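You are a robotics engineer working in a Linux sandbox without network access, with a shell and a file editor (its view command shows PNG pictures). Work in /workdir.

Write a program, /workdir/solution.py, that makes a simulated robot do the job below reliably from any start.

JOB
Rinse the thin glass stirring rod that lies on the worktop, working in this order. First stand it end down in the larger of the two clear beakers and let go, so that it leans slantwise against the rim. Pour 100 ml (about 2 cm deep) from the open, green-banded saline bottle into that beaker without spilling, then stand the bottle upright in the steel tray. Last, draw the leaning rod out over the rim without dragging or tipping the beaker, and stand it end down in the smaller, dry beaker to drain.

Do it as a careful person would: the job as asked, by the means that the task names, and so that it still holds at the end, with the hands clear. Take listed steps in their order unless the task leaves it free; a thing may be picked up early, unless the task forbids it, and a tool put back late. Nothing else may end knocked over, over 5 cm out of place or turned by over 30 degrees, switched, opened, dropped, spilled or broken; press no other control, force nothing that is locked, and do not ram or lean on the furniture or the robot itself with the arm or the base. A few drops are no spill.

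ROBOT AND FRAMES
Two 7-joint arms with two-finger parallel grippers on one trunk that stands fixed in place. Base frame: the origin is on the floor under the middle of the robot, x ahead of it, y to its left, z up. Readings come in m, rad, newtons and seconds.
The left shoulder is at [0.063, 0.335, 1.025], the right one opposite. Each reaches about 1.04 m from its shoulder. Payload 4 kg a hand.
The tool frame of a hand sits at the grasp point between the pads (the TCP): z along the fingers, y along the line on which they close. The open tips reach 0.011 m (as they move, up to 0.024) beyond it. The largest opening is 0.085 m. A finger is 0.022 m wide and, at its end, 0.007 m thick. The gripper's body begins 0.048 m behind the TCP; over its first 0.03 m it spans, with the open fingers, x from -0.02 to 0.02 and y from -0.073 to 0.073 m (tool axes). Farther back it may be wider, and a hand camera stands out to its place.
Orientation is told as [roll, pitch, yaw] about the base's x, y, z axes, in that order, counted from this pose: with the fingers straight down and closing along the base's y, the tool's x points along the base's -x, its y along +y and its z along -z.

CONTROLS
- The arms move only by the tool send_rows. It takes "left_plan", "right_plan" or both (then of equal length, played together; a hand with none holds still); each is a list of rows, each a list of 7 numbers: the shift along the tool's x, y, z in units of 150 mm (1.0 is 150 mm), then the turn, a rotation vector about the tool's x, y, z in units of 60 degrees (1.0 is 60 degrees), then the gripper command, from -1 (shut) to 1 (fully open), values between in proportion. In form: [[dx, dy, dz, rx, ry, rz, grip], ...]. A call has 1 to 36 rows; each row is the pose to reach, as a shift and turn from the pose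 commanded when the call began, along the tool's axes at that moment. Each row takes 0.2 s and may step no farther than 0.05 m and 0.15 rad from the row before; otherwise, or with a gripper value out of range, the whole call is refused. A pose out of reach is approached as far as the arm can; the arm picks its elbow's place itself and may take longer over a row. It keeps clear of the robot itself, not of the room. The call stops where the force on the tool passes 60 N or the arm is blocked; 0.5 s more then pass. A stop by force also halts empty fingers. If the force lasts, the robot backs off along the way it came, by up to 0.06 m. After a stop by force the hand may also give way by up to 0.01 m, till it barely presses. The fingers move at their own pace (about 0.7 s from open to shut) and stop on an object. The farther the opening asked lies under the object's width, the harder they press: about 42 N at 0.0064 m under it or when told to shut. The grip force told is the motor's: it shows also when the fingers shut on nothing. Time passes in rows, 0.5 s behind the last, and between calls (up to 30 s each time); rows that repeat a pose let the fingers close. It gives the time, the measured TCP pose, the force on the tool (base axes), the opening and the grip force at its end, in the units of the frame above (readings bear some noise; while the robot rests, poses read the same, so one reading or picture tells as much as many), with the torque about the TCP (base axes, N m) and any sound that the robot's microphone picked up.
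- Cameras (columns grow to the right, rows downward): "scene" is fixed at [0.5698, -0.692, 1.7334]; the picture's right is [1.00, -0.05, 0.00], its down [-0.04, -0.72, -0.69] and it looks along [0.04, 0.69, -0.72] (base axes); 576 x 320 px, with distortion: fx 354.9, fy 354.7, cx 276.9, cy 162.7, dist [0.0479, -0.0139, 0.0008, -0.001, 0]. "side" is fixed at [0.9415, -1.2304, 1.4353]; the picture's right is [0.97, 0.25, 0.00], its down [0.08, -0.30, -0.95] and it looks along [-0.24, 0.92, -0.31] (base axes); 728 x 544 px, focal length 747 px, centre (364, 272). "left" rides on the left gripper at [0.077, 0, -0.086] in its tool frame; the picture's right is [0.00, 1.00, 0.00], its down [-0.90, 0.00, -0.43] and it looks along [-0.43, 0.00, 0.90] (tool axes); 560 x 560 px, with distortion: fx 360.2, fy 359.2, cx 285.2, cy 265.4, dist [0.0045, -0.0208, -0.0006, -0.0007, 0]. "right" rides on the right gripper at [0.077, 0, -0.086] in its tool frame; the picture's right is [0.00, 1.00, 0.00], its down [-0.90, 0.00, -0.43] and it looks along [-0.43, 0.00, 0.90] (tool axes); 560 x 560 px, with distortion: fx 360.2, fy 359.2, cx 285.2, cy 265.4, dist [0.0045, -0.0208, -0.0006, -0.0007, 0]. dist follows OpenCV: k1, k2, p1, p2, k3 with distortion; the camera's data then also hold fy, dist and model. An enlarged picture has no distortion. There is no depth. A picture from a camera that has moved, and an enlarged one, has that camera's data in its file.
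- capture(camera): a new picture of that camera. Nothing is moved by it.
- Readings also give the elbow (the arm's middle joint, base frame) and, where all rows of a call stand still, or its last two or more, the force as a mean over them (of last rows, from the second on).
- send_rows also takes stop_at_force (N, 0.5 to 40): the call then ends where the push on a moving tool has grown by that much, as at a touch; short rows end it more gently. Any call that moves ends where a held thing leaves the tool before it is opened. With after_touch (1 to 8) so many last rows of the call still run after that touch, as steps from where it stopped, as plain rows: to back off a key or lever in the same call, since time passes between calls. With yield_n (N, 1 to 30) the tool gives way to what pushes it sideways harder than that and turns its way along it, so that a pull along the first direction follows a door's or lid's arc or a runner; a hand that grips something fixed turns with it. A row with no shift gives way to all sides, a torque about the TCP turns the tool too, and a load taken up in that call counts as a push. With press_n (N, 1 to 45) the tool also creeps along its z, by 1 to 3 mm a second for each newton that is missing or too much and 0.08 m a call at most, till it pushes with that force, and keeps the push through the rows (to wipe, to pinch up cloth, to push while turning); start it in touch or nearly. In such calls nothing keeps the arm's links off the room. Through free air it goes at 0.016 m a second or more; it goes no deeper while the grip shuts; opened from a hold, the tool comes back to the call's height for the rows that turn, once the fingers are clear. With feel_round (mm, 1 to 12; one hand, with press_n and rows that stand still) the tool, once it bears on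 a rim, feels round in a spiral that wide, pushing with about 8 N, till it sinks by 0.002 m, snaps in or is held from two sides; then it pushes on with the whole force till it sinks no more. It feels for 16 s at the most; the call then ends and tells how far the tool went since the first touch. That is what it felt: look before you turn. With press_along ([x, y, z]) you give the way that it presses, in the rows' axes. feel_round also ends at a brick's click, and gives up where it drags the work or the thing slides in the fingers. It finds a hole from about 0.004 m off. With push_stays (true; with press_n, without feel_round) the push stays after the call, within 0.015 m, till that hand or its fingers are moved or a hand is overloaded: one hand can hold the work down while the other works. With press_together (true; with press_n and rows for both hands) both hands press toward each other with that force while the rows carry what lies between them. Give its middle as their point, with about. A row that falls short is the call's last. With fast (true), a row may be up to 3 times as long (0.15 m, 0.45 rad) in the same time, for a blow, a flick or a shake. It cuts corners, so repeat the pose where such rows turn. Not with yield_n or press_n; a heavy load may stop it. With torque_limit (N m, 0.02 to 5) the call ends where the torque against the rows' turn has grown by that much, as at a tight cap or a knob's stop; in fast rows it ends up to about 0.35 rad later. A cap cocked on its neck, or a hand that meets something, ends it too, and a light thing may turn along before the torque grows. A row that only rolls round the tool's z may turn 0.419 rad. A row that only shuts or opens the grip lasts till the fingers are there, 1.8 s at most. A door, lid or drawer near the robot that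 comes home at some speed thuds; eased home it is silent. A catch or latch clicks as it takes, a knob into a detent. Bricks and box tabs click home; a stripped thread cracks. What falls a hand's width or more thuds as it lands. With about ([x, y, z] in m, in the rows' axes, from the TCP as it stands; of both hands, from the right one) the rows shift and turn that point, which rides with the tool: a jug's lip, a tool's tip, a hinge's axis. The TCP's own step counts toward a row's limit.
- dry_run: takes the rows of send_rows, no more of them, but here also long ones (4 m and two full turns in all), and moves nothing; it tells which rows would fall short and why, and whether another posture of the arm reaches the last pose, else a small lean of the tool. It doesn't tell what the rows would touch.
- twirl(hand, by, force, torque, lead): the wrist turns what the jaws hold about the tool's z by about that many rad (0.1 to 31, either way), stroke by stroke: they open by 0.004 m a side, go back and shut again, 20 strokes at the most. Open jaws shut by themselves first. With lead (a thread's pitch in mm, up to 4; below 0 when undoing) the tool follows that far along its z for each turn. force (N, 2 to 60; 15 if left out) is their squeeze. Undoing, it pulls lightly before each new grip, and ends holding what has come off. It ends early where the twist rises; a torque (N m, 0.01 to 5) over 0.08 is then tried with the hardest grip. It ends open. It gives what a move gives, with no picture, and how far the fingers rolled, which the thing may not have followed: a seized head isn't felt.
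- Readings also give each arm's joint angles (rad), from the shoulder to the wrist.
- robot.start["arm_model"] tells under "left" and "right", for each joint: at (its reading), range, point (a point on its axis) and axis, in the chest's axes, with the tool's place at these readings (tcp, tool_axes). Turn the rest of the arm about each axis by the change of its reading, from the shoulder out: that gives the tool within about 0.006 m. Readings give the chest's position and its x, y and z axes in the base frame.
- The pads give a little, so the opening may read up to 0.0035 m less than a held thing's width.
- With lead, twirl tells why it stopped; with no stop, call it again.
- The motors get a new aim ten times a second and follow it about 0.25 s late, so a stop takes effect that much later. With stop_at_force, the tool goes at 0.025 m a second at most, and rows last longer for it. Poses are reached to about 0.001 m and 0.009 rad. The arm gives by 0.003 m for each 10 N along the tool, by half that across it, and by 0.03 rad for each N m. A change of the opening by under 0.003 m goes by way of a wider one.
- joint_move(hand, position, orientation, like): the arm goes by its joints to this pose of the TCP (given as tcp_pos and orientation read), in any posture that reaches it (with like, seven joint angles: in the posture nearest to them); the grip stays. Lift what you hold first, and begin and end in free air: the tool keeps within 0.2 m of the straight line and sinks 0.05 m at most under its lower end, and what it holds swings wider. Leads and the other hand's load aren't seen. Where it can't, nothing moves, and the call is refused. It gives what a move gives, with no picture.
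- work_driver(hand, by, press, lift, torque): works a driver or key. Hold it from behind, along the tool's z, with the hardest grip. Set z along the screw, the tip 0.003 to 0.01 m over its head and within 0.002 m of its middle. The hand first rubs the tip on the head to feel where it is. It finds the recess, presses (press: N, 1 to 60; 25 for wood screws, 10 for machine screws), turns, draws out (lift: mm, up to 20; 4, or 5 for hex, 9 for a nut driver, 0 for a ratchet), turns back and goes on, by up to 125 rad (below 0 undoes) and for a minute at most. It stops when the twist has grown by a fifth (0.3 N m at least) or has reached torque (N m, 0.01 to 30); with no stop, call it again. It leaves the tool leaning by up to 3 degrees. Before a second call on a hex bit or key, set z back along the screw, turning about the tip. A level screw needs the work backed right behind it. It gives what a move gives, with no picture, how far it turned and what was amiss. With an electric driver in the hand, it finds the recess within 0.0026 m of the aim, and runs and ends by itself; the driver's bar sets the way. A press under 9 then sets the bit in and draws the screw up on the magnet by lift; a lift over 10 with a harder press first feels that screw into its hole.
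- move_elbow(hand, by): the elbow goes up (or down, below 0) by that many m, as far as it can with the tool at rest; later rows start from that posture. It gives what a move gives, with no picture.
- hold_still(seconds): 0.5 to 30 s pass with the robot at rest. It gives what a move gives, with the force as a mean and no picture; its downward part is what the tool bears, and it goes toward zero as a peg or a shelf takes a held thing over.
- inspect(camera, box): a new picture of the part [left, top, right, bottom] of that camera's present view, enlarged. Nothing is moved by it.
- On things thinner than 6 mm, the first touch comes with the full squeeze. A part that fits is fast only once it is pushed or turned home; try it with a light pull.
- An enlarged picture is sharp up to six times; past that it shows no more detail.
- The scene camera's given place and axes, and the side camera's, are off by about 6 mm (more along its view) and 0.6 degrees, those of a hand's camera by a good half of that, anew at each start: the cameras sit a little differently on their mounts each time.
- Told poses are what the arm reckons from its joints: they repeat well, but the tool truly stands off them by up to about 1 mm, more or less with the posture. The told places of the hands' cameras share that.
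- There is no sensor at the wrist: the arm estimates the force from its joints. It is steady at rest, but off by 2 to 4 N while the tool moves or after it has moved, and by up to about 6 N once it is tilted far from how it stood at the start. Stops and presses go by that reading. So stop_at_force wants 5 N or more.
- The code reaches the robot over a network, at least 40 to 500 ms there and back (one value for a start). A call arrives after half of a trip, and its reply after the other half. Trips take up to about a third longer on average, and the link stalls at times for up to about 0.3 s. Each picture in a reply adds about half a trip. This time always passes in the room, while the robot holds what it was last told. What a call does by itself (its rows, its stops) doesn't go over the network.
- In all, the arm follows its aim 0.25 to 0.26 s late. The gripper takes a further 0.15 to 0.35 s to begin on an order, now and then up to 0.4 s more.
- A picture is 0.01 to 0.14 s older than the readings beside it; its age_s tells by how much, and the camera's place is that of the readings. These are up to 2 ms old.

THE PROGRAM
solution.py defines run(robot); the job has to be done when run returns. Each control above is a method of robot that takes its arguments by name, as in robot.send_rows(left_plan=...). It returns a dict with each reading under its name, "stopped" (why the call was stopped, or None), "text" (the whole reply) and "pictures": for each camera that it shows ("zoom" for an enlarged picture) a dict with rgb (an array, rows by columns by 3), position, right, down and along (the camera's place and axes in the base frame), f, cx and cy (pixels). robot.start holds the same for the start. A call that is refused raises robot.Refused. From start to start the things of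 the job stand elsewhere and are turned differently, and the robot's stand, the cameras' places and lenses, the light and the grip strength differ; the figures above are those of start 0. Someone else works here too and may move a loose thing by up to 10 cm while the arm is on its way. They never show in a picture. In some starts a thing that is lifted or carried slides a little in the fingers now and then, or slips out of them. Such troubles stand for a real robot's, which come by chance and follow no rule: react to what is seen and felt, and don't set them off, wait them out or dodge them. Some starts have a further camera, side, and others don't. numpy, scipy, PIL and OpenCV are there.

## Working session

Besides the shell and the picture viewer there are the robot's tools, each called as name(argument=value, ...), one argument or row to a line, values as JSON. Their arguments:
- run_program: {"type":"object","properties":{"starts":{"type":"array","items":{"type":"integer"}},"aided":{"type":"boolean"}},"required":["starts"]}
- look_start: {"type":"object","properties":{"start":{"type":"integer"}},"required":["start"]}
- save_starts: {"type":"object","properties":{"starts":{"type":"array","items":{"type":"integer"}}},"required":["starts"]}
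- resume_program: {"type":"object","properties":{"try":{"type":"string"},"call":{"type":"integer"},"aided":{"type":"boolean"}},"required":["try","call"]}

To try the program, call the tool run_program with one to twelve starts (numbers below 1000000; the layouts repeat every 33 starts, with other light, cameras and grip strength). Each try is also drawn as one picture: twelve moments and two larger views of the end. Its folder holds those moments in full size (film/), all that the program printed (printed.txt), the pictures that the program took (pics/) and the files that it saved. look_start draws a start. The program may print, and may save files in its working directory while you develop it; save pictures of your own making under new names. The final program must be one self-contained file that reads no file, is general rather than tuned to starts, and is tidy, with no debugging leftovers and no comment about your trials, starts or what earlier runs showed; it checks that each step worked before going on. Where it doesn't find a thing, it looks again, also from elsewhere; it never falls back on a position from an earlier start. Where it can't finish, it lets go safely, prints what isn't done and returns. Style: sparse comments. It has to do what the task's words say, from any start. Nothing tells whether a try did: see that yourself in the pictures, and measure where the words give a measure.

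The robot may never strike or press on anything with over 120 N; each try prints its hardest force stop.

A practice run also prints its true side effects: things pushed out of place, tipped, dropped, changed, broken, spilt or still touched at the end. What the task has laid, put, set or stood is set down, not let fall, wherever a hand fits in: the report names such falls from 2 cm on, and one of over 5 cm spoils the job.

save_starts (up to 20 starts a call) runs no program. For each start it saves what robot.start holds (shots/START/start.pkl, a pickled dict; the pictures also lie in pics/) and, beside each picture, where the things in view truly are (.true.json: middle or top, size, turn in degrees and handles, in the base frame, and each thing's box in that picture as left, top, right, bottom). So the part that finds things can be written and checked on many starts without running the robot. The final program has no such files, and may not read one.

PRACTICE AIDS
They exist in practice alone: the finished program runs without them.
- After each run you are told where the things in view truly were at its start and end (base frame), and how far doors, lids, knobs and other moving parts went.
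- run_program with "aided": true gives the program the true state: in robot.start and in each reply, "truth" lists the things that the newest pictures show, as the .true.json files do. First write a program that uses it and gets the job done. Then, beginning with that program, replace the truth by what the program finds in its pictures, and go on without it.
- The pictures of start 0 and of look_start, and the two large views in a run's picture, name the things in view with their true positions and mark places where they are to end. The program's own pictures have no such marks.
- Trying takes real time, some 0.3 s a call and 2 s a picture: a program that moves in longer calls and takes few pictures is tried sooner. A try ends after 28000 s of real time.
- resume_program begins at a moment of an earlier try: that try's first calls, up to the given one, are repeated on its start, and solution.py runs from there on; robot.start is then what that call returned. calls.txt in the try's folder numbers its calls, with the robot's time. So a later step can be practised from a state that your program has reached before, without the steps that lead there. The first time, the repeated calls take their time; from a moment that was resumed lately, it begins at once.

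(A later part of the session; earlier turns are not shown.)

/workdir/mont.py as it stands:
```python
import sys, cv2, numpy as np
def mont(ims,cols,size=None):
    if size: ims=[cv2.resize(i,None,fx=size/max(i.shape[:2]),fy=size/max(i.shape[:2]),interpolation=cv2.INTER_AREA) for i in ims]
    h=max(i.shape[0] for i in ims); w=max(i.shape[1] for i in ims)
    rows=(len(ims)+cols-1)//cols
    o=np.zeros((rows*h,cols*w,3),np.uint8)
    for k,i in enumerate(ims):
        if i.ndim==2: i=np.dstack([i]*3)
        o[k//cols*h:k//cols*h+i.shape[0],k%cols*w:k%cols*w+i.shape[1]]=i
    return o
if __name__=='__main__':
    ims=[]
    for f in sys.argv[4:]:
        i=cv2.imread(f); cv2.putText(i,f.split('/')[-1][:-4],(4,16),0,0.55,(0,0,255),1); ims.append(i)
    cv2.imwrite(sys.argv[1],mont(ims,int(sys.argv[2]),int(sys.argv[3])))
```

run_program(
  starts=[49,52,53,55,58,59,62,63],
  aided=true,
)

```text
start 49: the program ran to its end; ended at 39 s after 16 calls; force stops 0; side effects: none; picture: runs/007_start49/film.png
truly, at the start (base frame, m): glass stirring rod middle [0.7, -0.13, 0.873], turned 180.0 degrees; waste beaker middle [0.627, 0.005, 0.927], turned -67.0 degrees; saline bottle middle [0.889, 0.007, 0.941], turned -58.0 degrees; spare steel tray top [0.843, -0.298, 0.873], turned -99.0 degrees; lab beaker middle [0.864, 0.138, 0.917], turned -56.0 degrees
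truly, at the end (base frame, m): glass stirring rod middle [0.7, -0.13, 0.873], turned 180.0 degrees; waste beaker middle [0.627, 0.005, 0.927], turned -67.0 degrees; saline bottle middle [0.889, 0.007, 0.941], turned -58.0 degrees; spare steel tray top [0.843, -0.298, 0.873], turned -99.0 degrees; lab beaker middle [0.864, 0.138, 0.917], turned -56.0 degrees; batch card middle [0.67, -0.33, 0.87], turned -92.0 degrees
truly, parts that move: water dispenser pump slides from 0 (shut) to 24 (open) mm: -0 at the start, -0 to -0 on the way, -0 at the end

start 52: the program ran to its end; ended at 38 s after 16 calls; force stops 0; side effects: none; picture: runs/007_start52/film.png
truly, at the start (base frame, m): glass stirring rod middle [0.65, -0.13, 0.873], turned 180.0 degrees; waste beaker middle [0.748, 0.044, 0.927], turned 164.0 degrees; saline bottle middle [0.558, 0.357, 0.941], turned -164.0 degrees; spare steel tray top [0.778, -0.192, 0.873], turned 178.0 degrees; lab beaker middle [0.792, 0.163, 0.917], turned -146.0 degrees
truly, at the end (base frame, m): glass stirring rod middle [0.65, -0.13, 0.873], turned 180.0 degrees; waste beaker middle [0.748, 0.044, 0.927], turned 164.0 degrees; saline bottle middle [0.558, 0.357, 0.941], turned -164.0 degrees; spare steel tray top [0.778, -0.192, 0.873], turned 178.0 degrees; lab beaker middle [0.792, 0.163, 0.917], turned -146.0 degrees; batch card middle [0.62, -0.33, 0.87], turned -92.0 degrees
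truly, parts that move: water dispenser pump slides from 0 (shut) to 24 (open) mm: -0 at the start, -0 to -0 on the way, -0 at the end

start 53: the program ran to its end; ended at 39 s after 16 calls; force stops 0; side effects: none; picture: runs/007_start53/film.png
truly, at the start (base frame, m): glass stirring rod middle [0.65, -0.13, 0.873], turned 180.0 degrees; waste beaker middle [0.825, 0.028, 0.927], turned -117.0 degrees; saline bottle middle [0.621, 0.333, 0.941], turned -75.0 degrees; spare steel tray top [0.85, -0.172, 0.873], turned -90.0 degrees; lab beaker middle [0.902, 0.209, 0.917], turned -92.0 degrees
truly, at the end (base frame, m): glass stirring rod middle [0.65, -0.13, 0.873], turned 180.0 degrees; waste beaker middle [0.825, 0.028, 0.927], turned -117.0 degrees; saline bottle middle [0.621, 0.333, 0.941], turned -75.0 degrees; spare steel tray top [0.85, -0.172, 0.873], turned -90.0 degrees; lab beaker middle [0.902, 0.209, 0.917], turned -92.0 degrees; batch card middle [0.62, -0.33, 0.87], turned -92.0 degrees
truly, parts that move: water dispenser pump slides from 0 (shut) to 24 (open) mm: -0 at the start, -0 to -0 on the way, -0 at the end

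start 55: the program ran to its end; ended at 40 s after 16 calls; force stops 0; side effects: none; picture: runs/007_start55/film.png
truly, at the start (base frame, m): glass stirring rod middle [0.65, -0.18, 0.873], turned 180.0 degrees; waste beaker middle [0.625, 0.018, 0.927], turned 83.0 degrees; saline bottle middle [0.694, 0.263, 0.941], turned -178.0 degrees; spare steel tray top [0.85, -0.222, 0.873], turned -90.0 degrees; lab beaker middle [0.794, 0.082, 0.917], turned -38.0 degrees
truly, at the end (base frame, m): glass stirring rod middle [0.65, -0.18, 0.873], turned 180.0 degrees; waste beaker middle [0.625, 0.018, 0.927], turned 83.0 degrees; saline bottle middle [0.694, 0.263, 0.941], turned -178.0 degrees; spare steel tray top [0.85, -0.222, 0.873], turned -90.0 degrees; lab beaker middle [0.794, 0.082, 0.917], turned -38.0 degrees; batch card middle [0.62, -0.38, 0.87], turned -92.0 degrees
truly, parts that move: water dispenser pump slides from 0 (shut) to 24 (open) mm: -0 at the start, -0 to -0 on the way, -0 at the end

start 58: the program ran to its end; ended at 41 s after 16 calls; force stops 0; side effects: none; picture: runs/007_start58/film.png
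truly, at the start (base frame, m): glass stirring rod middle [0.65, -0.13, 0.873], turned 180.0 degrees; waste beaker middle [0.745, 0.036, 0.927], turned -129.0 degrees; saline bottle middle [0.582, 0.192, 0.941], turned 149.0 degrees; spare steel tray top [0.765, -0.211, 0.873], turned 68.0 degrees; lab beaker middle [0.804, 0.197, 0.917], turned -29.0 degrees
truly, at the end (base frame, m): glass stirring rod middle [0.65, -0.13, 0.873], turned 180.0 degrees; waste beaker middle [0.745, 0.036, 0.927], turned -129.0 degrees; saline bottle middle [0.582, 0.192, 0.941], turned 149.0 degrees; spare steel tray top [0.765, -0.211, 0.873], turned 68.0 degrees; lab beaker middle [0.804, 0.197, 0.917], turned -29.0 degrees; batch card middle [0.62, -0.33, 0.87], turned -92.0 degrees
truly, parts that move: water dispenser pump slides from 0 (shut) to 24 (open) mm: -0 at the start, -0 to -0 on the way, -0 at the end

start 59: the program ran to its end; ended at 39 s after 16 calls; force stops 0; side effects: none; picture: runs/007_start59/film.png
truly, at the start (base frame, m): glass stirring rod middle [0.65, -0.13, 0.873], turned 180.0 degrees; waste beaker middle [0.588, 0.117, 0.927], turned 15.0 degrees; saline bottle middle [0.64, 0.227, 0.941], turned -46.0 degrees; spare steel tray top [0.85, -0.172, 0.873], turned -90.0 degrees; lab beaker middle [0.815, 0.18, 0.917], turned -25.0 degrees
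truly, at the end (base frame, m): glass stirring rod middle [0.65, -0.13, 0.873], turned 180.0 degrees; waste beaker middle [0.588, 0.117, 0.927], turned 15.0 degrees; saline bottle middle [0.64, 0.227, 0.941], turned -46.0 degrees; spare steel tray top [0.85, -0.172, 0.873], turned -90.0 degrees; lab beaker middle [0.815, 0.18, 0.917], turned -25.0 degrees; batch card middle [0.62, -0.33, 0.87], turned -92.0 degrees
truly, parts that move: water dispenser pump slides from 0 (shut) to 24 (open) mm: -0 at the start, -0 to -0 on the way, -0 at the end

start 62: the program ran to its end; ended at 38 s after 16 calls; force stops 0; side effects: none; picture: runs/007_start62/film.png
truly, at the start (base frame, m): glass stirring rod middle [0.65, -0.23, 0.873], turned 180.0 degrees; waste beaker middle [0.746, -0.085, 0.927], turned 174.0 degrees; saline bottle middle [0.641, -0.026, 0.941], turned 124.0 degrees; spare steel tray top [0.81, -0.25, 0.873], turned -88.0 degrees; lab beaker middle [0.803, 0.025, 0.917], turned 17.0 degrees
truly, at the end (base frame, m): glass stirring rod middle [0.65, -0.23, 0.873], turned 180.0 degrees; waste beaker middle [0.746, -0.085, 0.927], turned 174.0 degrees; saline bottle middle [0.641, -0.026, 0.941], turned 124.0 degrees; spare steel tray top [0.81, -0.25, 0.873], turned -88.0 degrees; lab beaker middle [0.803, 0.025, 0.917], turned 17.0 degrees
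truly, parts that move: water dispenser pump slides from 0 (shut) to 24 (open) mm: -0 at the start, -0 to -0 on the way, -0 at the end

start 63: the program ran to its end; ended at 44 s after 16 calls; force stops 0; side effects: none; picture: runs/007_start63/film.png
truly, at the start (base frame, m): glass stirring rod middle [0.65, -0.18, 0.873], turned 180.0 degrees; waste beaker middle [0.728, -0.042, 0.927], turned -133.0 degrees; saline bottle middle [0.696, 0.1, 0.941], turned -168.0 degrees; spare steel tray top [0.85, -0.222, 0.873], turned -90.0 degrees; lab beaker middle [0.8, 0.075, 0.917], turned -10.0 degrees
truly, at the end (base frame, m): glass stirring rod middle [0.65, -0.18, 0.873], turned 180.0 degrees; waste beaker middle [0.728, -0.042, 0.927], turned -133.0 degrees; saline bottle middle [0.696, 0.1, 0.941], turned -168.0 degrees; spare steel tray top [0.85, -0.222, 0.873], turned -90.0 degrees; lab beaker middle [0.8, 0.075, 0.917], turned -10.0 degrees; batch card middle [0.62, -0.38, 0.87], turned -92.0 degrees
truly, parts that move: water dispenser pump slides from 0 (shut) to 24 (open) mm: -0 at the start, -0 to -0 on the way, -0 at the end
```

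```bash
cd /workdir; python3 - <<'E'
import pickle,glob,cv2,numpy as np
from mont import mont
ims=[];F=[]
for d in sorted(glob.glob('runs/00[567]_*')):
    log=pickle.load(open(d+'/log.pkl','rb'))
    ims.append(log[-1][2]['rgb'][:,100:460,::-1])
    o=[]
    for e in (log[0],log[3],log[7]):
        im=e[2]['rgb'].astype(np.float32); m=im[...,1]-(im[...,0]+im[...,2])/2; g=im.mean(2)
        n=np.median(np.abs(m-cv2.blur(m,(5,5))))*1.5; ng=np.median(np.abs(g-cv2.blur(g,(5,5))))*1.5
        o.append('%s n=%.1f ng=%.1f'%(np.median(im.reshape(-1,3),0),n,ng))
        if e[1]!='scene': F.append((n,im))
    print(d[-2:],*o)
cv2.imwrite('v/a.png',mont(ims,8,300))
F.sort(key=lambda x:-x[0]); ims=[]
for n,im in [F[0],F[3],F[25]]:
    m=cv2.GaussianBlur(im[...,1]-(im[...,0]+im[...,2])/2,(0,0),.8); ims+=[im[:420,:,::-1].astype(np.uint8),np.clip(100+(m-np.median(m))*10,0,255).astype(np.uint8)[:420]]
cv2.imwrite('v/b.png',mont(ims[::2]+ims[1::2],3))
E
```

```text
33 [137. 140. 134.] n=0.5 ng=1.1 [127. 125. 116.] n=0.8 ng=1.6 [137. 139. 133.] n=0.6 ng=1.1
34 [141. 138. 132.] n=0.5 ng=0.9 [136. 135. 133.] n=0.6 ng=1.1 [145. 139. 133.] n=1.3 ng=2.7
35 [129. 125. 117.] n=0.6 ng=1.2 [182. 173. 159.] n=0.5 ng=1.1 [206. 197. 186.] n=0.6 ng=1.2
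36 [144. 142. 135.] n=0.6 ng=1.3 [121. 120. 114.] n=0.6 ng=1.1 [140. 145. 141.] n=1.1 ng=2.1
37 [163. 162. 157.] n=1.0 ng=2.3 [124. 127. 124.] n=1.1 ng=2.4 [141. 141. 132.] n=0.7 ng=1.4
38 [131. 126. 115.] n=1.1 ng=2.2 [149. 146. 136.] n=0.7 ng=1.5 [141. 135. 123.] n=0.7 ng=1.4
39 [127. 120. 112.] n=0.7 ng=1.5 [149. 143. 134.] n=1.2 ng=2.4 [141. 138. 130.] n=0.7 ng=1.4
40 [138. 137. 125.] n=0.8 ng=1.7 [151. 153. 144.] n=0.6 ng=1.1 [141. 139. 129.] n=0.6 ng=1.2
41 [124. 126. 121.] n=0.9 ng=1.8 [124. 128. 123.] n=0.5 ng=0.9 [136. 135. 129.] n=1.4 ng=2.7
42 [129. 128. 125.] n=0.9 ng=1.9 [129. 130. 123.] n=0.6 ng=1.3 [132. 136. 129.] n=0.7 ng=1.3
43 [129. 131. 124.] n=0.5 ng=1.0 [146. 145. 137.] n=1.1 ng=2.2 [138. 134. 126.] n=1.3 ng=2.5
44 [141. 139. 135.] n=1.1 ng=2.3 [165. 163. 154.] n=1.1 ng=2.2 [149. 145. 139.] n=0.6 ng=1.2
45 [115. 116. 113.] n=0.8 ng=1.9 [131. 127. 120.] n=1.1 ng=2.3 [143. 142. 137.] n=0.5 ng=0.9
46 [146. 137. 127.] n=0.7 ng=1.5 [138. 140. 135.] n=0.5 ng=1.0 [157. 157. 151.] n=0.5 ng=0.9
48 [169. 167. 162.] n=0.5 ng=1.2 [144. 141. 132.] n=0.5 ng=0.9 [146. 143. 134.] n=0.6 ng=1.0
49 [127. 131. 132.] n=0.7 ng=1.7 [163. 169. 167.] n=0.6 ng=1.1 [144. 153. 156.] n=0.8 ng=1.6
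52 [108. 106. 101.] n=1.3 ng=3.0 [138. 136. 128.] n=0.5 ng=1.0 [139. 139. 132.] n=0.9 ng=1.8
53 [155. 146. 133.] n=0.6 ng=1.2 [137. 134. 127.] n=0.7 ng=1.4 [217. 212. 196.] n=1.0 ng=1.9
55 [113. 114. 111.] n=0.8 ng=1.6 [138. 141. 138.] n=0.5 ng=1.0 [134. 132. 125.] n=0.9 ng=1.8
58 [151. 142. 130.] n=0.7 ng=1.5 [141. 132. 121.] n=1.1 ng=2.2 [151. 149. 143.] n=0.7 ng=1.3
59 [122. 118. 111.] n=0.8 ng=1.8 [158. 147. 135.] n=0.9 ng=1.8 [158. 158. 152.] n=0.6 ng=1.1
62 [138. 134. 123.] n=0.8 ng=1.6 [138. 134. 123.] n=1.3 ng=2.7 [135. 132. 121.] n=0.8 ng=1.5
63 [117. 117. 107.] n=0.5 ng=1.2 [123. 123. 114.] n=0.7 ng=1.4 [140. 138. 126.] n=0.8 ng=1.6
```

View /workdir/v/a.png

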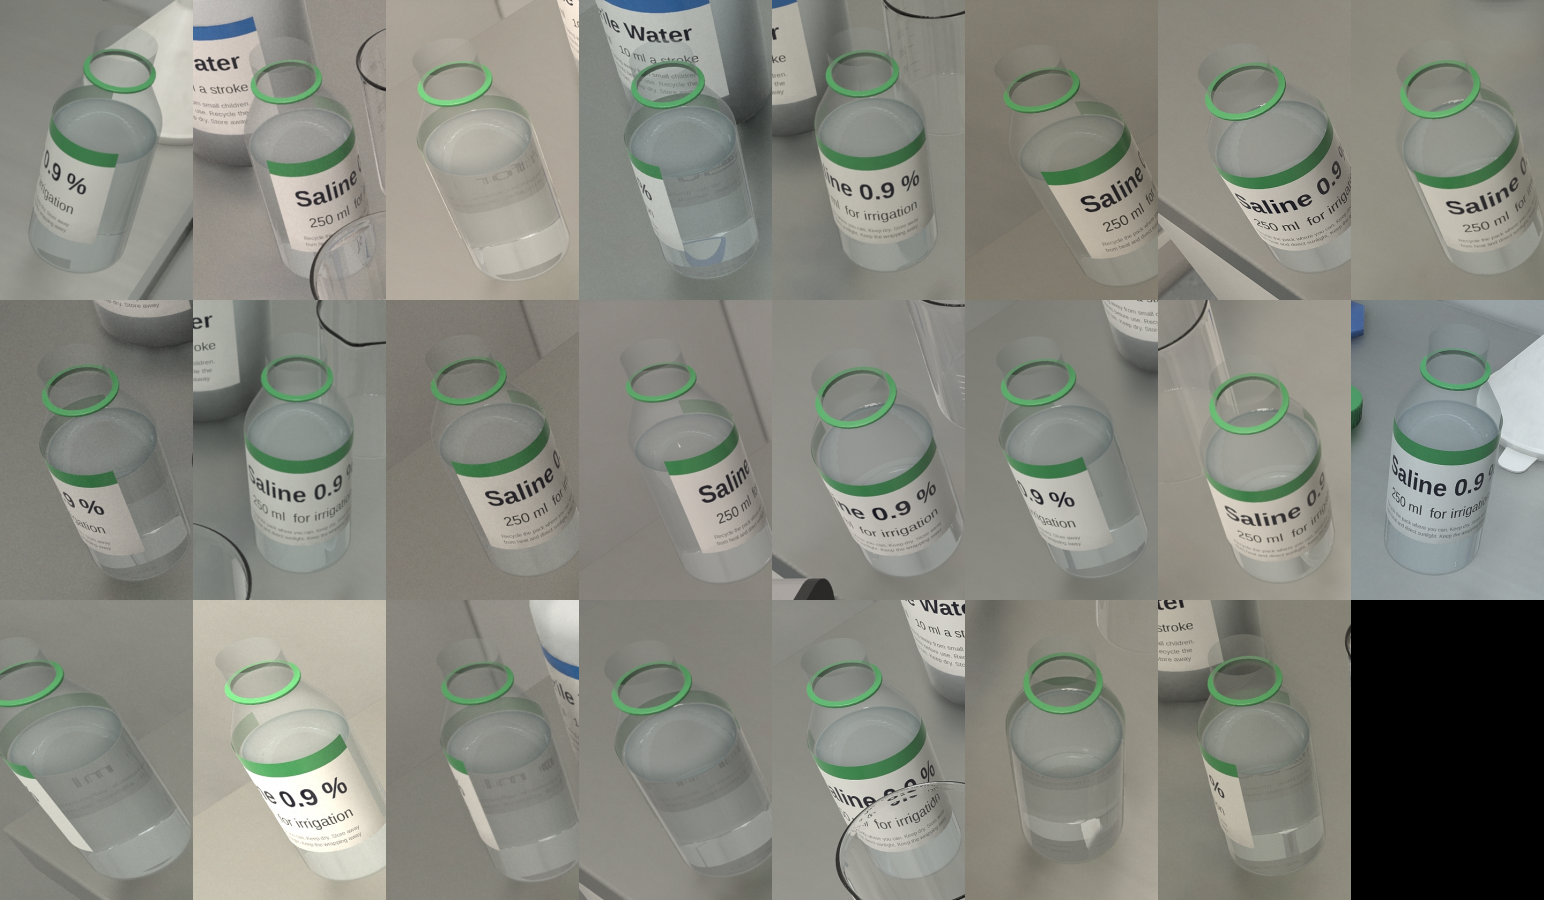

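View /workdir/v/b.png

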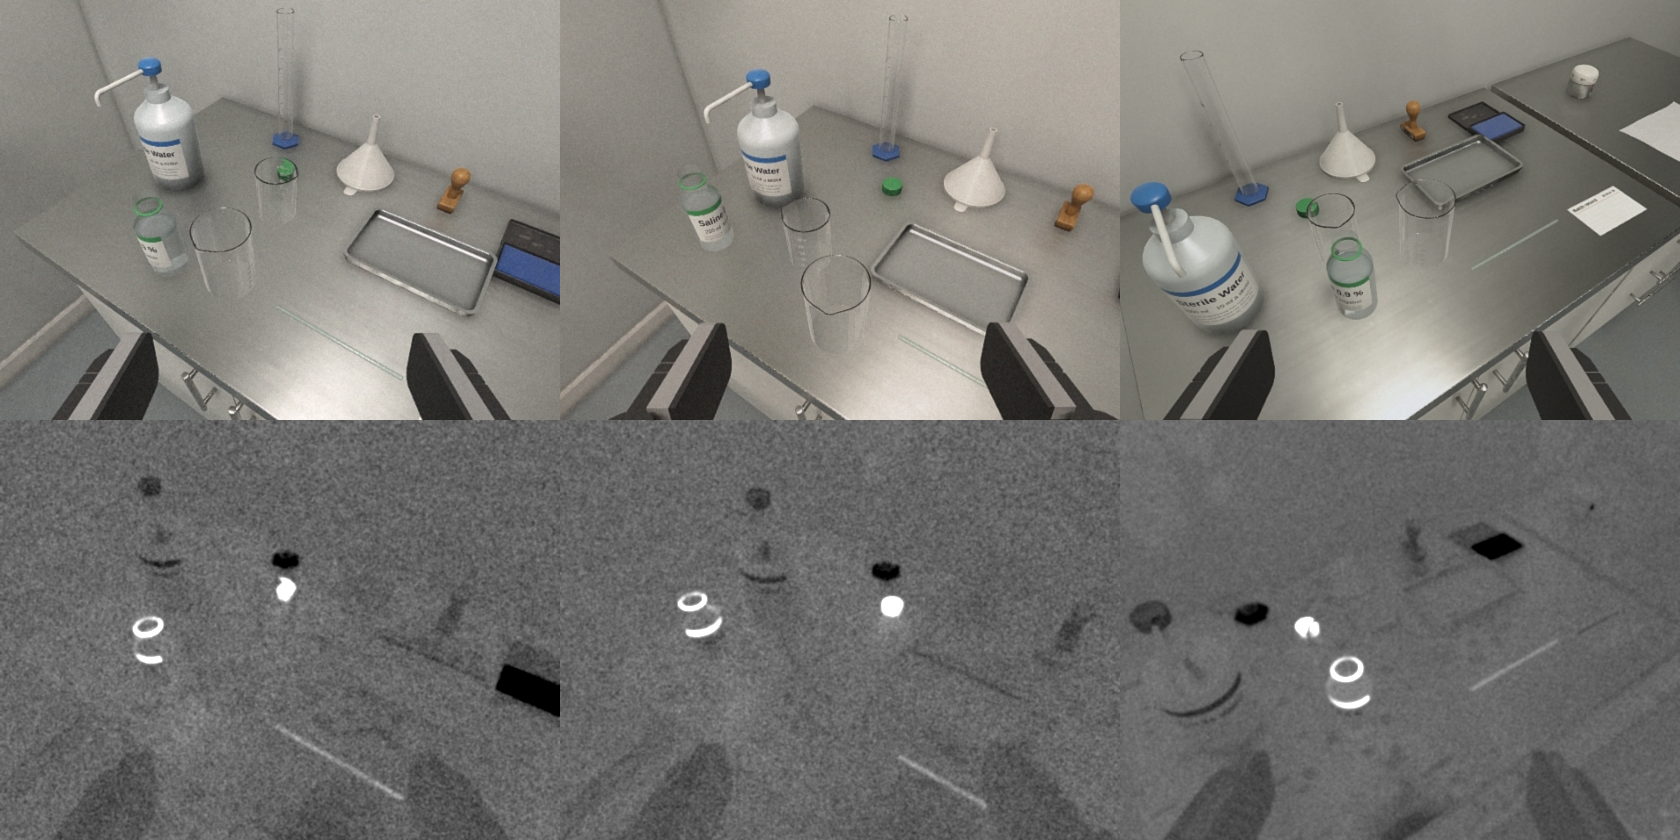

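```bash
cd /workdir && ls -la . src runs && cat src/a_base.py
```

```text
.:
total 88
drwxr-xr-x  8 agent agent  4096 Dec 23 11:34 .
drwxr-xr-x 22 root  root   4096 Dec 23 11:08 ..
-rw-r--r--  1 agent agent   433 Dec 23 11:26 dbg.py
-rw-r--r--  1 agent agent  2079 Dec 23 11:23 kin.py
-rw-r--r--  1 agent agent   661 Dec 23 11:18 lay.py
-rw-r--r--  1 agent agent  1535 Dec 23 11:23 m1.py
-rw-r--r--  1 agent agent   729 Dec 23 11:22 mont.py
drwxr-xr-x  2 agent agent  4096 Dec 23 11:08 pics
drwxr-xr-x 27 agent agent  4096 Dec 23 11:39 runs
drwxr-xr-x 35 agent agent  4096 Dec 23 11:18 shots
-rw-r--r--  1 agent agent   417 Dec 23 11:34 show.py
-rw-r--r--  1 agent agent 15715 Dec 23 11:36 solution.py
drwxr-xr-x  2 agent agent  4096 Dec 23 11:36 src
drwxr-xr-x  3 agent agent  4096 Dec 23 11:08 start0
-rw-r--r--  1 agent agent  2985 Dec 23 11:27 t1.txt
-rw-r--r--  1 agent agent  2503 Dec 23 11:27 t2.txt
-rw-r--r--  1 agent agent  2574 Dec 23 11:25 tplan.py
drwxr-xr-x  2 agent agent  4096 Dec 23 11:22 v
-rw-r--r--  1 agent agent   394 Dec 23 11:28 vol.py

runs:
total 108
drwxr-xr-x 27 agent agent 4096 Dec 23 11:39 .
drwxr-xr-x  8 agent agent 4096 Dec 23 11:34 ..
drwxr-xr-x  4 agent agent 4096 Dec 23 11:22 003_start0
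drwxr-xr-x  4 agent agent 4096 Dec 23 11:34 004_start5
drwxr-xr-x  4 agent agent 4096 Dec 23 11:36 005_start33
drwxr-xr-x  4 agent agent 4096 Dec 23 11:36 005_start34
drwxr-xr-x  4 agent agent 4096 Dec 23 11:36 005_start35
drwxr-xr-x  4 agent agent 4096 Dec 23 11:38 006_start36
drwxr-xr-x  4 agent agent 4096 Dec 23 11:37 006_start37
drwxr-xr-x  4 agent agent 4096 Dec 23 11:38 006_start38
drwxr-xr-x  4 agent agent 4096 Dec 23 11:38 006_start39
drwxr-xr-x  4 agent agent 4096 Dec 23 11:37 006_start40
drwxr-xr-x  4 agent agent 4096 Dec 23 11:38 006_start41
drwxr-xr-x  4 agent agent 4096 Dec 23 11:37 006_start42
drwxr-xr-x  4 agent agent 4096 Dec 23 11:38 006_start43
drwxr-xr-x  4 agent agent 4096 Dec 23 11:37 006_start44
drwxr-xr-x  4 agent agent 4096 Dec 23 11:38 006_start45
drwxr-xr-x  4 agent agent 4096 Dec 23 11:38 006_start46
drwxr-xr-x  4 agent agent 4096 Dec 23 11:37 006_start48
drwxr-xr-x  4 agent agent 4096 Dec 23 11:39 007_start49
drwxr-xr-x  4 agent agent 4096 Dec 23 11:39 007_start52
drwxr-xr-x  4 agent agent 4096 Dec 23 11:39 007_start53
drwxr-xr-x  4 agent agent 4096 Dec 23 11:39 007_start55
drwxr-xr-x  4 agent agent 4096 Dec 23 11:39 007_start58
drwxr-xr-x  4 agent agent 4096 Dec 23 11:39 007_start59
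drwxr-xr-x  4 agent agent 4096 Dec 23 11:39 007_start62
drwxr-xr-x  4 agent agent 4096 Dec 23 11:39 007_start63

src:
total 52
drwxr-xr-x 2 agent agent  4096 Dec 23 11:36 .
drwxr-xr-x 8 agent agent  4096 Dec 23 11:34 ..
-rw-r--r-- 1 agent agent  6190 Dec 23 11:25 a_base.py
-rw-r--r-- 1 agent agent  7817 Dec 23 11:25 b_arm.py
-rw-r--r-- 1 agent agent 14610 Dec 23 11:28 d_plan.py
-rw-r--r-- 1 agent agent  5308 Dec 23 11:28 x_aided.py
-rw-r--r-- 1 agent agent  1708 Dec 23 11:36 x_survey.py
"""Rinse a glass rod: lean it in the large beaker, pour saline, park the bottle, drain the rod."""
from collections import namedtuple
from itertools import product

import cv2
import numpy as np
from scipy import ndimage
from scipy.optimize import least_squares
from scipy.spatial.transform import Rotation

Beaker = namedtuple("Beaker", "radius height")
BEAKERS = {"large": Beaker(0.0405, 0.1140), "small": Beaker(0.0345, 0.0940)}
BEAKER_WALL, BEAKER_FLOOR = 0.0025, 0.004
ROD_LENGTH, ROD_RADIUS = 0.200, 0.003
BOTTLE_HEIGHT, BOTTLE_RADIUS, NECK_RADIUS = 0.143, 0.030, 0.016
BOTTLE_PROFILE = [0, 0.098, 0.127, BOTTLE_HEIGHT], [BOTTLE_RADIUS] * 2 + [NECK_RADIUS] * 2
COLLAR_HEIGHT, COLLAR_RADIUS = 0.127, 0.0174
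TRAY_HALF, TRAY_HEIGHT, TRAY_FLOOR = np.array([0.108, 0.068]), 0.018, 0.003
DOSE_ML = 100.0

FULL_OPENING, TIP_REACH = 0.085, 0.024
ROD_GRIP_INSET, BOTTLE_GRIP_HEIGHT = 0.028, 0.072
TRAVEL_HEIGHT = 0.31
X, Y, UP = np.eye(3)


class Trouble(Exception):
    """A step did not work out."""


# ---------------------------------------------------------------- geometry

def norm(v):
    return np.linalg.norm(v, axis=-1)


def unit(v):
    return v / norm(v)[..., None]


def heading(degrees):
    a = np.radians(degrees)
    return np.stack([np.cos(a), np.sin(a), np.zeros_like(a)], -1)


def turn(vector):
    vector = np.asarray(vector, float)
    return Rotation.from_rotvec(vector.reshape(-1, 3)).as_matrix().reshape(vector.shape + (3,))


def turn_vector(matrix):
    return Rotation.from_matrix(matrix.reshape(-1, 3, 3)).as_rotvec().reshape(matrix.shape[:-1])


def angle_between(a, b):
    return np.degrees(np.arccos(np.clip(unit(a) @ unit(b), -1, 1)))


def frame(axes, origin):
    pose = np.eye(4)
    pose[:3, :3], pose[:3, 3] = axes, origin
    return pose


def axes_from(z, x_hint):
    y = unit(np.cross(z, x_hint))
    return np.column_stack([np.cross(y, z), y, z])


def aim(azimuth, dip, roll=0):
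    """Tool axes with the fingers toward the azimuth, dipped, and the camera on top."""
    dip, ahead = np.radians(dip), heading(azimuth)
    axes = axes_from(np.cos(dip) * ahead - np.sin(dip) * UP, np.sin(dip) * ahead + np.cos(dip) * UP)
    return axes @ turn(np.radians(roll) * UP)


def shifted(pose, by):
    return frame(pose[:3, :3], pose[:3, 3] + by)


def backed(pose, distance):
    return shifted(pose, -distance * pose[:3, 2])


def raised_to(pose, z):
    return shifted(pose, max(z - pose[2, 3], 0) * UP)


def apply(pose, points):
    return points @ np.swapaxes(pose[..., :3, :3], -1, -2) + pose[..., None, :3, 3]


def difference(a, b):
    """Shift and turn from pose a to pose b, along the axes of a."""
    relative = np.linalg.inv(a) @ b
    return relative[..., :3, 3], turn_vector(relative[..., :3, :3])


def densify(paths, step, angle):
    """Subdivide key poses [..., keys, 4, 4] into short straight steps."""
    paths = np.asarray(paths)
    out = [paths[..., 0, :, :]]
    for k in range(paths.shape[-3] - 1):
        a = paths[..., k, :, :]
        shift, spin = difference(a, paths[..., k + 1, :, :])
        count = int(max(norm(shift).max() / step, norm(spin).max() / angle)) + 1
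        for t in np.arange(1, count + 1) / count:
            part = np.zeros_like(a)
            part[..., :3, :3], part[..., :3, 3], part[..., 3, 3] = turn(spin * t), shift * t, 1
            out.append(a @ part)
    return np.stack(out, -3)


# ---------------------------------------------------------------- shapes

def hand_balls(opening):
    """The gripper and wrist as balls (x, y, z, radius) in the tool frame."""
    half, tip = opening / 2, TIP_REACH - 0.013 * (opening / FULL_OPENING) ** 2
    balls = [(0, 0, -0.075, 0.027), (-0.033, 0, -0.09, 0.026), (-0.033, 0, -0.11, 0.026),
             (0.083, 0, -0.097, 0.025), (0, 0, -0.31, 0.06)]
    balls += [(0, 0, -z, 0.047) for z in (0.125, 0.16, 0.2, 0.24, 0.275)]
    for s in (-1, 1):
        balls += [(x, s * (half + r - 0.001), tip - z, r)
                  for x in (-0.006, 0.006) for z, r in ((0.005, 0.005), (0.018, 0.007))]
        balls += [(0, s * (half + 0.011), tip - 0.05, 0.021),
                  (0, s * (0.028 + 0.55 * half), -0.06, 0.024),
                  (0, s * 0.045, -0.085, 0.025), (0.06, s * 0.025, -0.14, 0.028)]
    return np.array(balls)


def rod_balls(rod):
    """A rod's pose has its origin at the foot and z toward the top."""
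    along = np.linspace(0, ROD_LENGTH, 11)
    return np.c_[apply(rod, np.outer(along, UP)), np.full(len(along), ROD_RADIUS)]


def bottle_balls(bottle):
    """A bottle's pose has its origin under the base and z toward the mouth."""
    balls = np.array([(0, 0, z, 0.032) for z in (0.03, 0.05, 0.07, 0.09)] + [(0, 0, 0.13, 0.021)]
                     + [(*(0.022 * heading(a))[:2], 0.008, 0.012) for a in range(0, 360, 45)])
    return np.c_[apply(bottle, balls[:, :3]), balls[:, 3]]


def box_distance(*excess):
    excess = np.stack(np.broadcast_arrays(*excess), -1)
    return norm(np.maximum(excess, 0)) + np.minimum(excess.max(-1), 0)


def cylinder(foot, radius, height):
    """Obstacles are functions that give the signed distance of points."""
    return lambda p: box_distance(norm(p[..., :2] - foot[:2]) - radius,
                                  np.abs(p[..., 2] - foot[2] - height / 2) - height / 2)


def slab(pose, half, height):
    def distance(p):
        local = (p - pose[:3, 3]) @ pose[:3, :3]
        return box_distance(np.abs(local[..., 0]) - half[0], np.abs(local[..., 1]) - half[1],
                            local[..., 2] - height)
    return distance


def capsule(a, b, radius):
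    def distance(p):
        t = np.clip((p - a) @ (b - a) / ((b - a) @ (b - a)), 0, 1)
        return norm(p - a - t[..., None] * (b - a)) - radius
    return distance


def clearance(poses, balls, obstacles):
    """Smallest gap along each path [..., steps, 4, 4] of balls that ride on the tool."""
    centres = apply(poses.astype(np.float32), balls[:, :3].astype(np.float32))
    return np.min([(o(centres) - balls[:, 3]).min((-1, -2)) for o in obstacles], 0)


def gap_cost(gap, least=0.004, ample=0.035):
    return np.where(gap < least, np.inf, 4 * np.clip((ample - gap) / (ample - least), 0, 1) ** 2)
```

```bash
cd /workdir && cat src/b_arm.py
```

```text
# ---------------------------------------------------------------- arms

class Arm:
    """Kinematics and motion of one arm; `readings` is shared by both arms."""

    def __init__(self, robot, name, readings):
        self.robot, self.name, self.readings = robot, name, readings
        self.side = 1 if name == "left" else -1
        self.opening = FULL_OPENING
        model = readings["arm_model"][name]
        chest = frame(np.transpose(readings["chest axes"]), readings["chest position"])
        self.zero, self.limits = np.array(model["at"]), np.transpose(model["range"])
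        self.points = apply(chest, np.array(model["point"]))
        self.axes = unit(np.array(model["axis"]) @ chest[:3, :3].T)
        self.tool = chest @ frame(np.transpose(model["tool_axes"]), model["tcp"])
        self.shoulder = self.points[1]
        self.span = norm(self.points[3] - self.points[1]) + norm(self.points[5] - self.points[3])
        self.hand_length = norm(self.tool[:3, 3] - self.points[5])

    @property
    def pose(self):
        axes = Rotation.from_euler("xyz", self.readings[self.name + "_orientation"]).as_matrix()
        return frame(axes * [-1, 1, -1], self.readings[self.name + "_tcp_pos"])

    @property
    def joints(self):
        return np.array(self.readings[self.name + "_joint angles"])

    @property
    def width(self):
        return self.readings[self.name + "_grip_width"]

    def forward(self, q):
        """Tool poses, joint places and joint axes for a batch of postures."""
        moved = np.tile(np.eye(4), (len(q), 1, 1))
        turns = turn((q - self.zero)[..., None] * self.axes)
        points, axes = np.empty((2, len(q), 7, 3))
        for i in range(7):
            points[:, i] = moved[:, :3, :3] @ self.points[i] + moved[:, :3, 3]
            axes[:, i] = moved[:, :3, :3] @ self.axes[i]
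            moved[:, :3, :3] = moved[:, :3, :3] @ turns[:, i]
            moved[:, :3, 3] = points[:, i] - moved[:, :3, :3] @ self.points[i]
        return moved @ self.tool, points, axes

    def solve(self, q, goals, rounds, free=np.ones(7)):
        for _ in range(rounds):
            tool, points, axes = self.forward(q)
            error = np.c_[goals[:, :3, 3] - tool[:, :3, 3],
                          turn_vector(goals[:, :3, :3] @ tool[:, :3, :3].transpose(0, 2, 1))]
            columns = np.concatenate([np.cross(axes, tool[:, None, :3, 3] - points), axes], -1)
            columns = columns * free[:, None]
            normal = columns.transpose(0, 2, 1) @ columns + 1e-4 * np.eye(6)
            step = (columns @ np.linalg.solve(normal, error[..., None]))[..., 0]
            q = q + step / np.maximum(1, np.abs(step).max(1, keepdims=True) / 0.5)
        return q

    def postures(self, goals):
        """Elbow-up postures [goals, 6, 7]: three swivels, each with the wrist either way round."""
        count = len(goals)
        goals = np.repeat(goals, 3, 0)
        wrist = self.wrist(goals)
        q = np.tile([[0, 0.6, swivel, 1.4, 0, 0, 0] for swivel in (0, -0.5, 0.5)], (count, 1))
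        for _ in range(15):
            _, points, axes = self.forward(q)
            columns = np.cross(axes, points[:, 5:6] - points)[:, [0, 1, 3]]
            normal = columns.transpose(0, 2, 1) @ columns + 1e-3 * np.eye(3)
            step = columns @ np.linalg.solve(normal, (wrist - points[:, 5])[..., None])
            q[:, [0, 1, 3]] += np.clip(step[..., 0], -0.3, 0.3)
        tool, _, axes = self.forward(q)
        local = np.stack([np.cross(axes[:, 5], axes[:, 4]), axes[:, 5], axes[:, 4]], 1)
        rest = local @ goals[:, :3, :3] @ (local @ tool[:, :3, :3]).transpose(0, 2, 1)
        q[:, 4] = np.arctan2(rest[:, 1, 2], rest[:, 0, 2])
        q[:, 5] = np.arccos(np.clip(rest[:, 2, 2], -1, 1))
        q[:, 6] = np.arctan2(rest[:, 2, 1], -rest[:, 2, 0])
        flipped = q * [1, 1, 1, 1, 1, -1, 1] - np.sign(q) * [0, 0, 0, 0, np.pi, 0, np.pi]
        return np.stack([q, flipped], 1).reshape(count, 6, 7)

    def wrist(self, poses):
        return poses[..., :3, 3] - self.hand_length * poses[..., :3, 2]

    def reach_cost(self, paths):
        reach = norm(self.wrist(paths) - self.shoulder)
        return gap_cost(np.minimum(self.span - reach, reach - 0.25).min(-1), 0.008, 0.05)

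    def rehearse(self, q, paths, obstacles):
        """Follow the paths from the postures; gives a cost for each, and the end postures."""
        poses = densify(paths, 0.03, 0.1)
        margin, gap = np.full((2, len(q)), np.inf)
        miss, jump = np.zeros((2, len(q)))
        for k in range(poses.shape[1]):
            before, q = q, self.solve(q, poses[:, k], 2)
            tool, points, _ = self.forward(q)
            forearm = np.linspace(points[:, 3], points[:, 5], 6)
            gap = np.min([gap] + [o(forearm).min(0) - 0.055 for o in obstacles], 0)
            margin = np.minimum(margin, np.minimum(q - self.limits[0], self.limits[1] - q).min(1))
            miss = np.maximum(miss, np.abs(tool - poses[:, k]).max((1, 2)))
            jump = np.maximum(jump, np.abs(q - before).max(1))
        cost = gap_cost(margin, 0.03, 0.6) + gap_cost(gap, 0.01, 0.06) + 3 * np.maximum(jump - 0.25, 0)
        return np.where(miss < 0.005, cost, np.inf), q

    def as_obstacles(self):
        tool, points, _ = (a[0] for a in self.forward(self.joints[None]))
        return [capsule(points[1], points[3], 0.07), capsule(points[3], points[5], 0.07),
                capsule(points[5], backed(tool, 0.05)[:3, 3], 0.1)]

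    def call(self, control, **arguments):
        try:
            reply = getattr(self.robot, control)(**arguments)
        except self.robot.Refused as refusal:
            raise Trouble(f"{control} was refused: {refusal}") from refusal
        self.readings.update(reply)
        return reply

    def send(self, shifts, spins, **options):
        grip = np.full(len(shifts), 2 * self.opening / FULL_OPENING - 1)
        rows = np.c_[shifts / 0.15, spins / np.radians(60), grip].tolist()
        return self.call("send_rows", **{self.name + "_plan": rows}, **options)["stopped"]

    def move(self, *keys, step=0.03, angle=0.1):
        poses = densify([self.pose, *keys], step, angle)[1:]
        for part in np.array_split(poses, -(-len(poses) // 36)):
            stopped = self.send(*difference(self.pose, part))
            if stopped:
                raise Trouble(f"the {self.name} arm stopped: {stopped}")
            shift, spin = difference(self.pose, part[-1])
            if norm(shift) > 0.01 or norm(spin) > 0.04:
                raise Trouble(f"the {self.name} arm fell short of its aim")

    def lower_to_touch(self, depth, force=6.0):
        poses = densify([self.pose, shifted(self.pose, -depth * UP)], max(0.0015, depth / 35), 1)
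        return bool(self.send(*difference(self.pose, poses[1:]), stop_at_force=force))

    def grip(self, opening):
        self.opening = opening
        self.send(*np.zeros((2, 3, 3)))

    def wait(self, seconds):
        self.call("hold_still", seconds=seconds)

    def swing(self, pose, posture=None):
        """Go by the joints; only for poses high above the worktop."""
        if posture is None:
            options = self.postures(pose[None])[0, :2]
            outside = ((options < self.limits[0] + 0.1) | (options > self.limits[1] - 0.1)).any(1)
            posture = options[np.argmin(norm(options - self.joints) + 100 * outside)]
        if np.abs(posture - self.joints).max() > 0.02:
            orientation = Rotation.from_matrix(pose[:3, :3] * [-1, 1, -1]).as_euler("xyz")
            stopped = self.call("joint_move", hand=self.name, position=pose[:3, 3].tolist(),
                                orientation=orientation.tolist(), like=posture.tolist())["stopped"]
            if stopped:
                raise Trouble(f"the {self.name} arm stopped: {stopped}")
```

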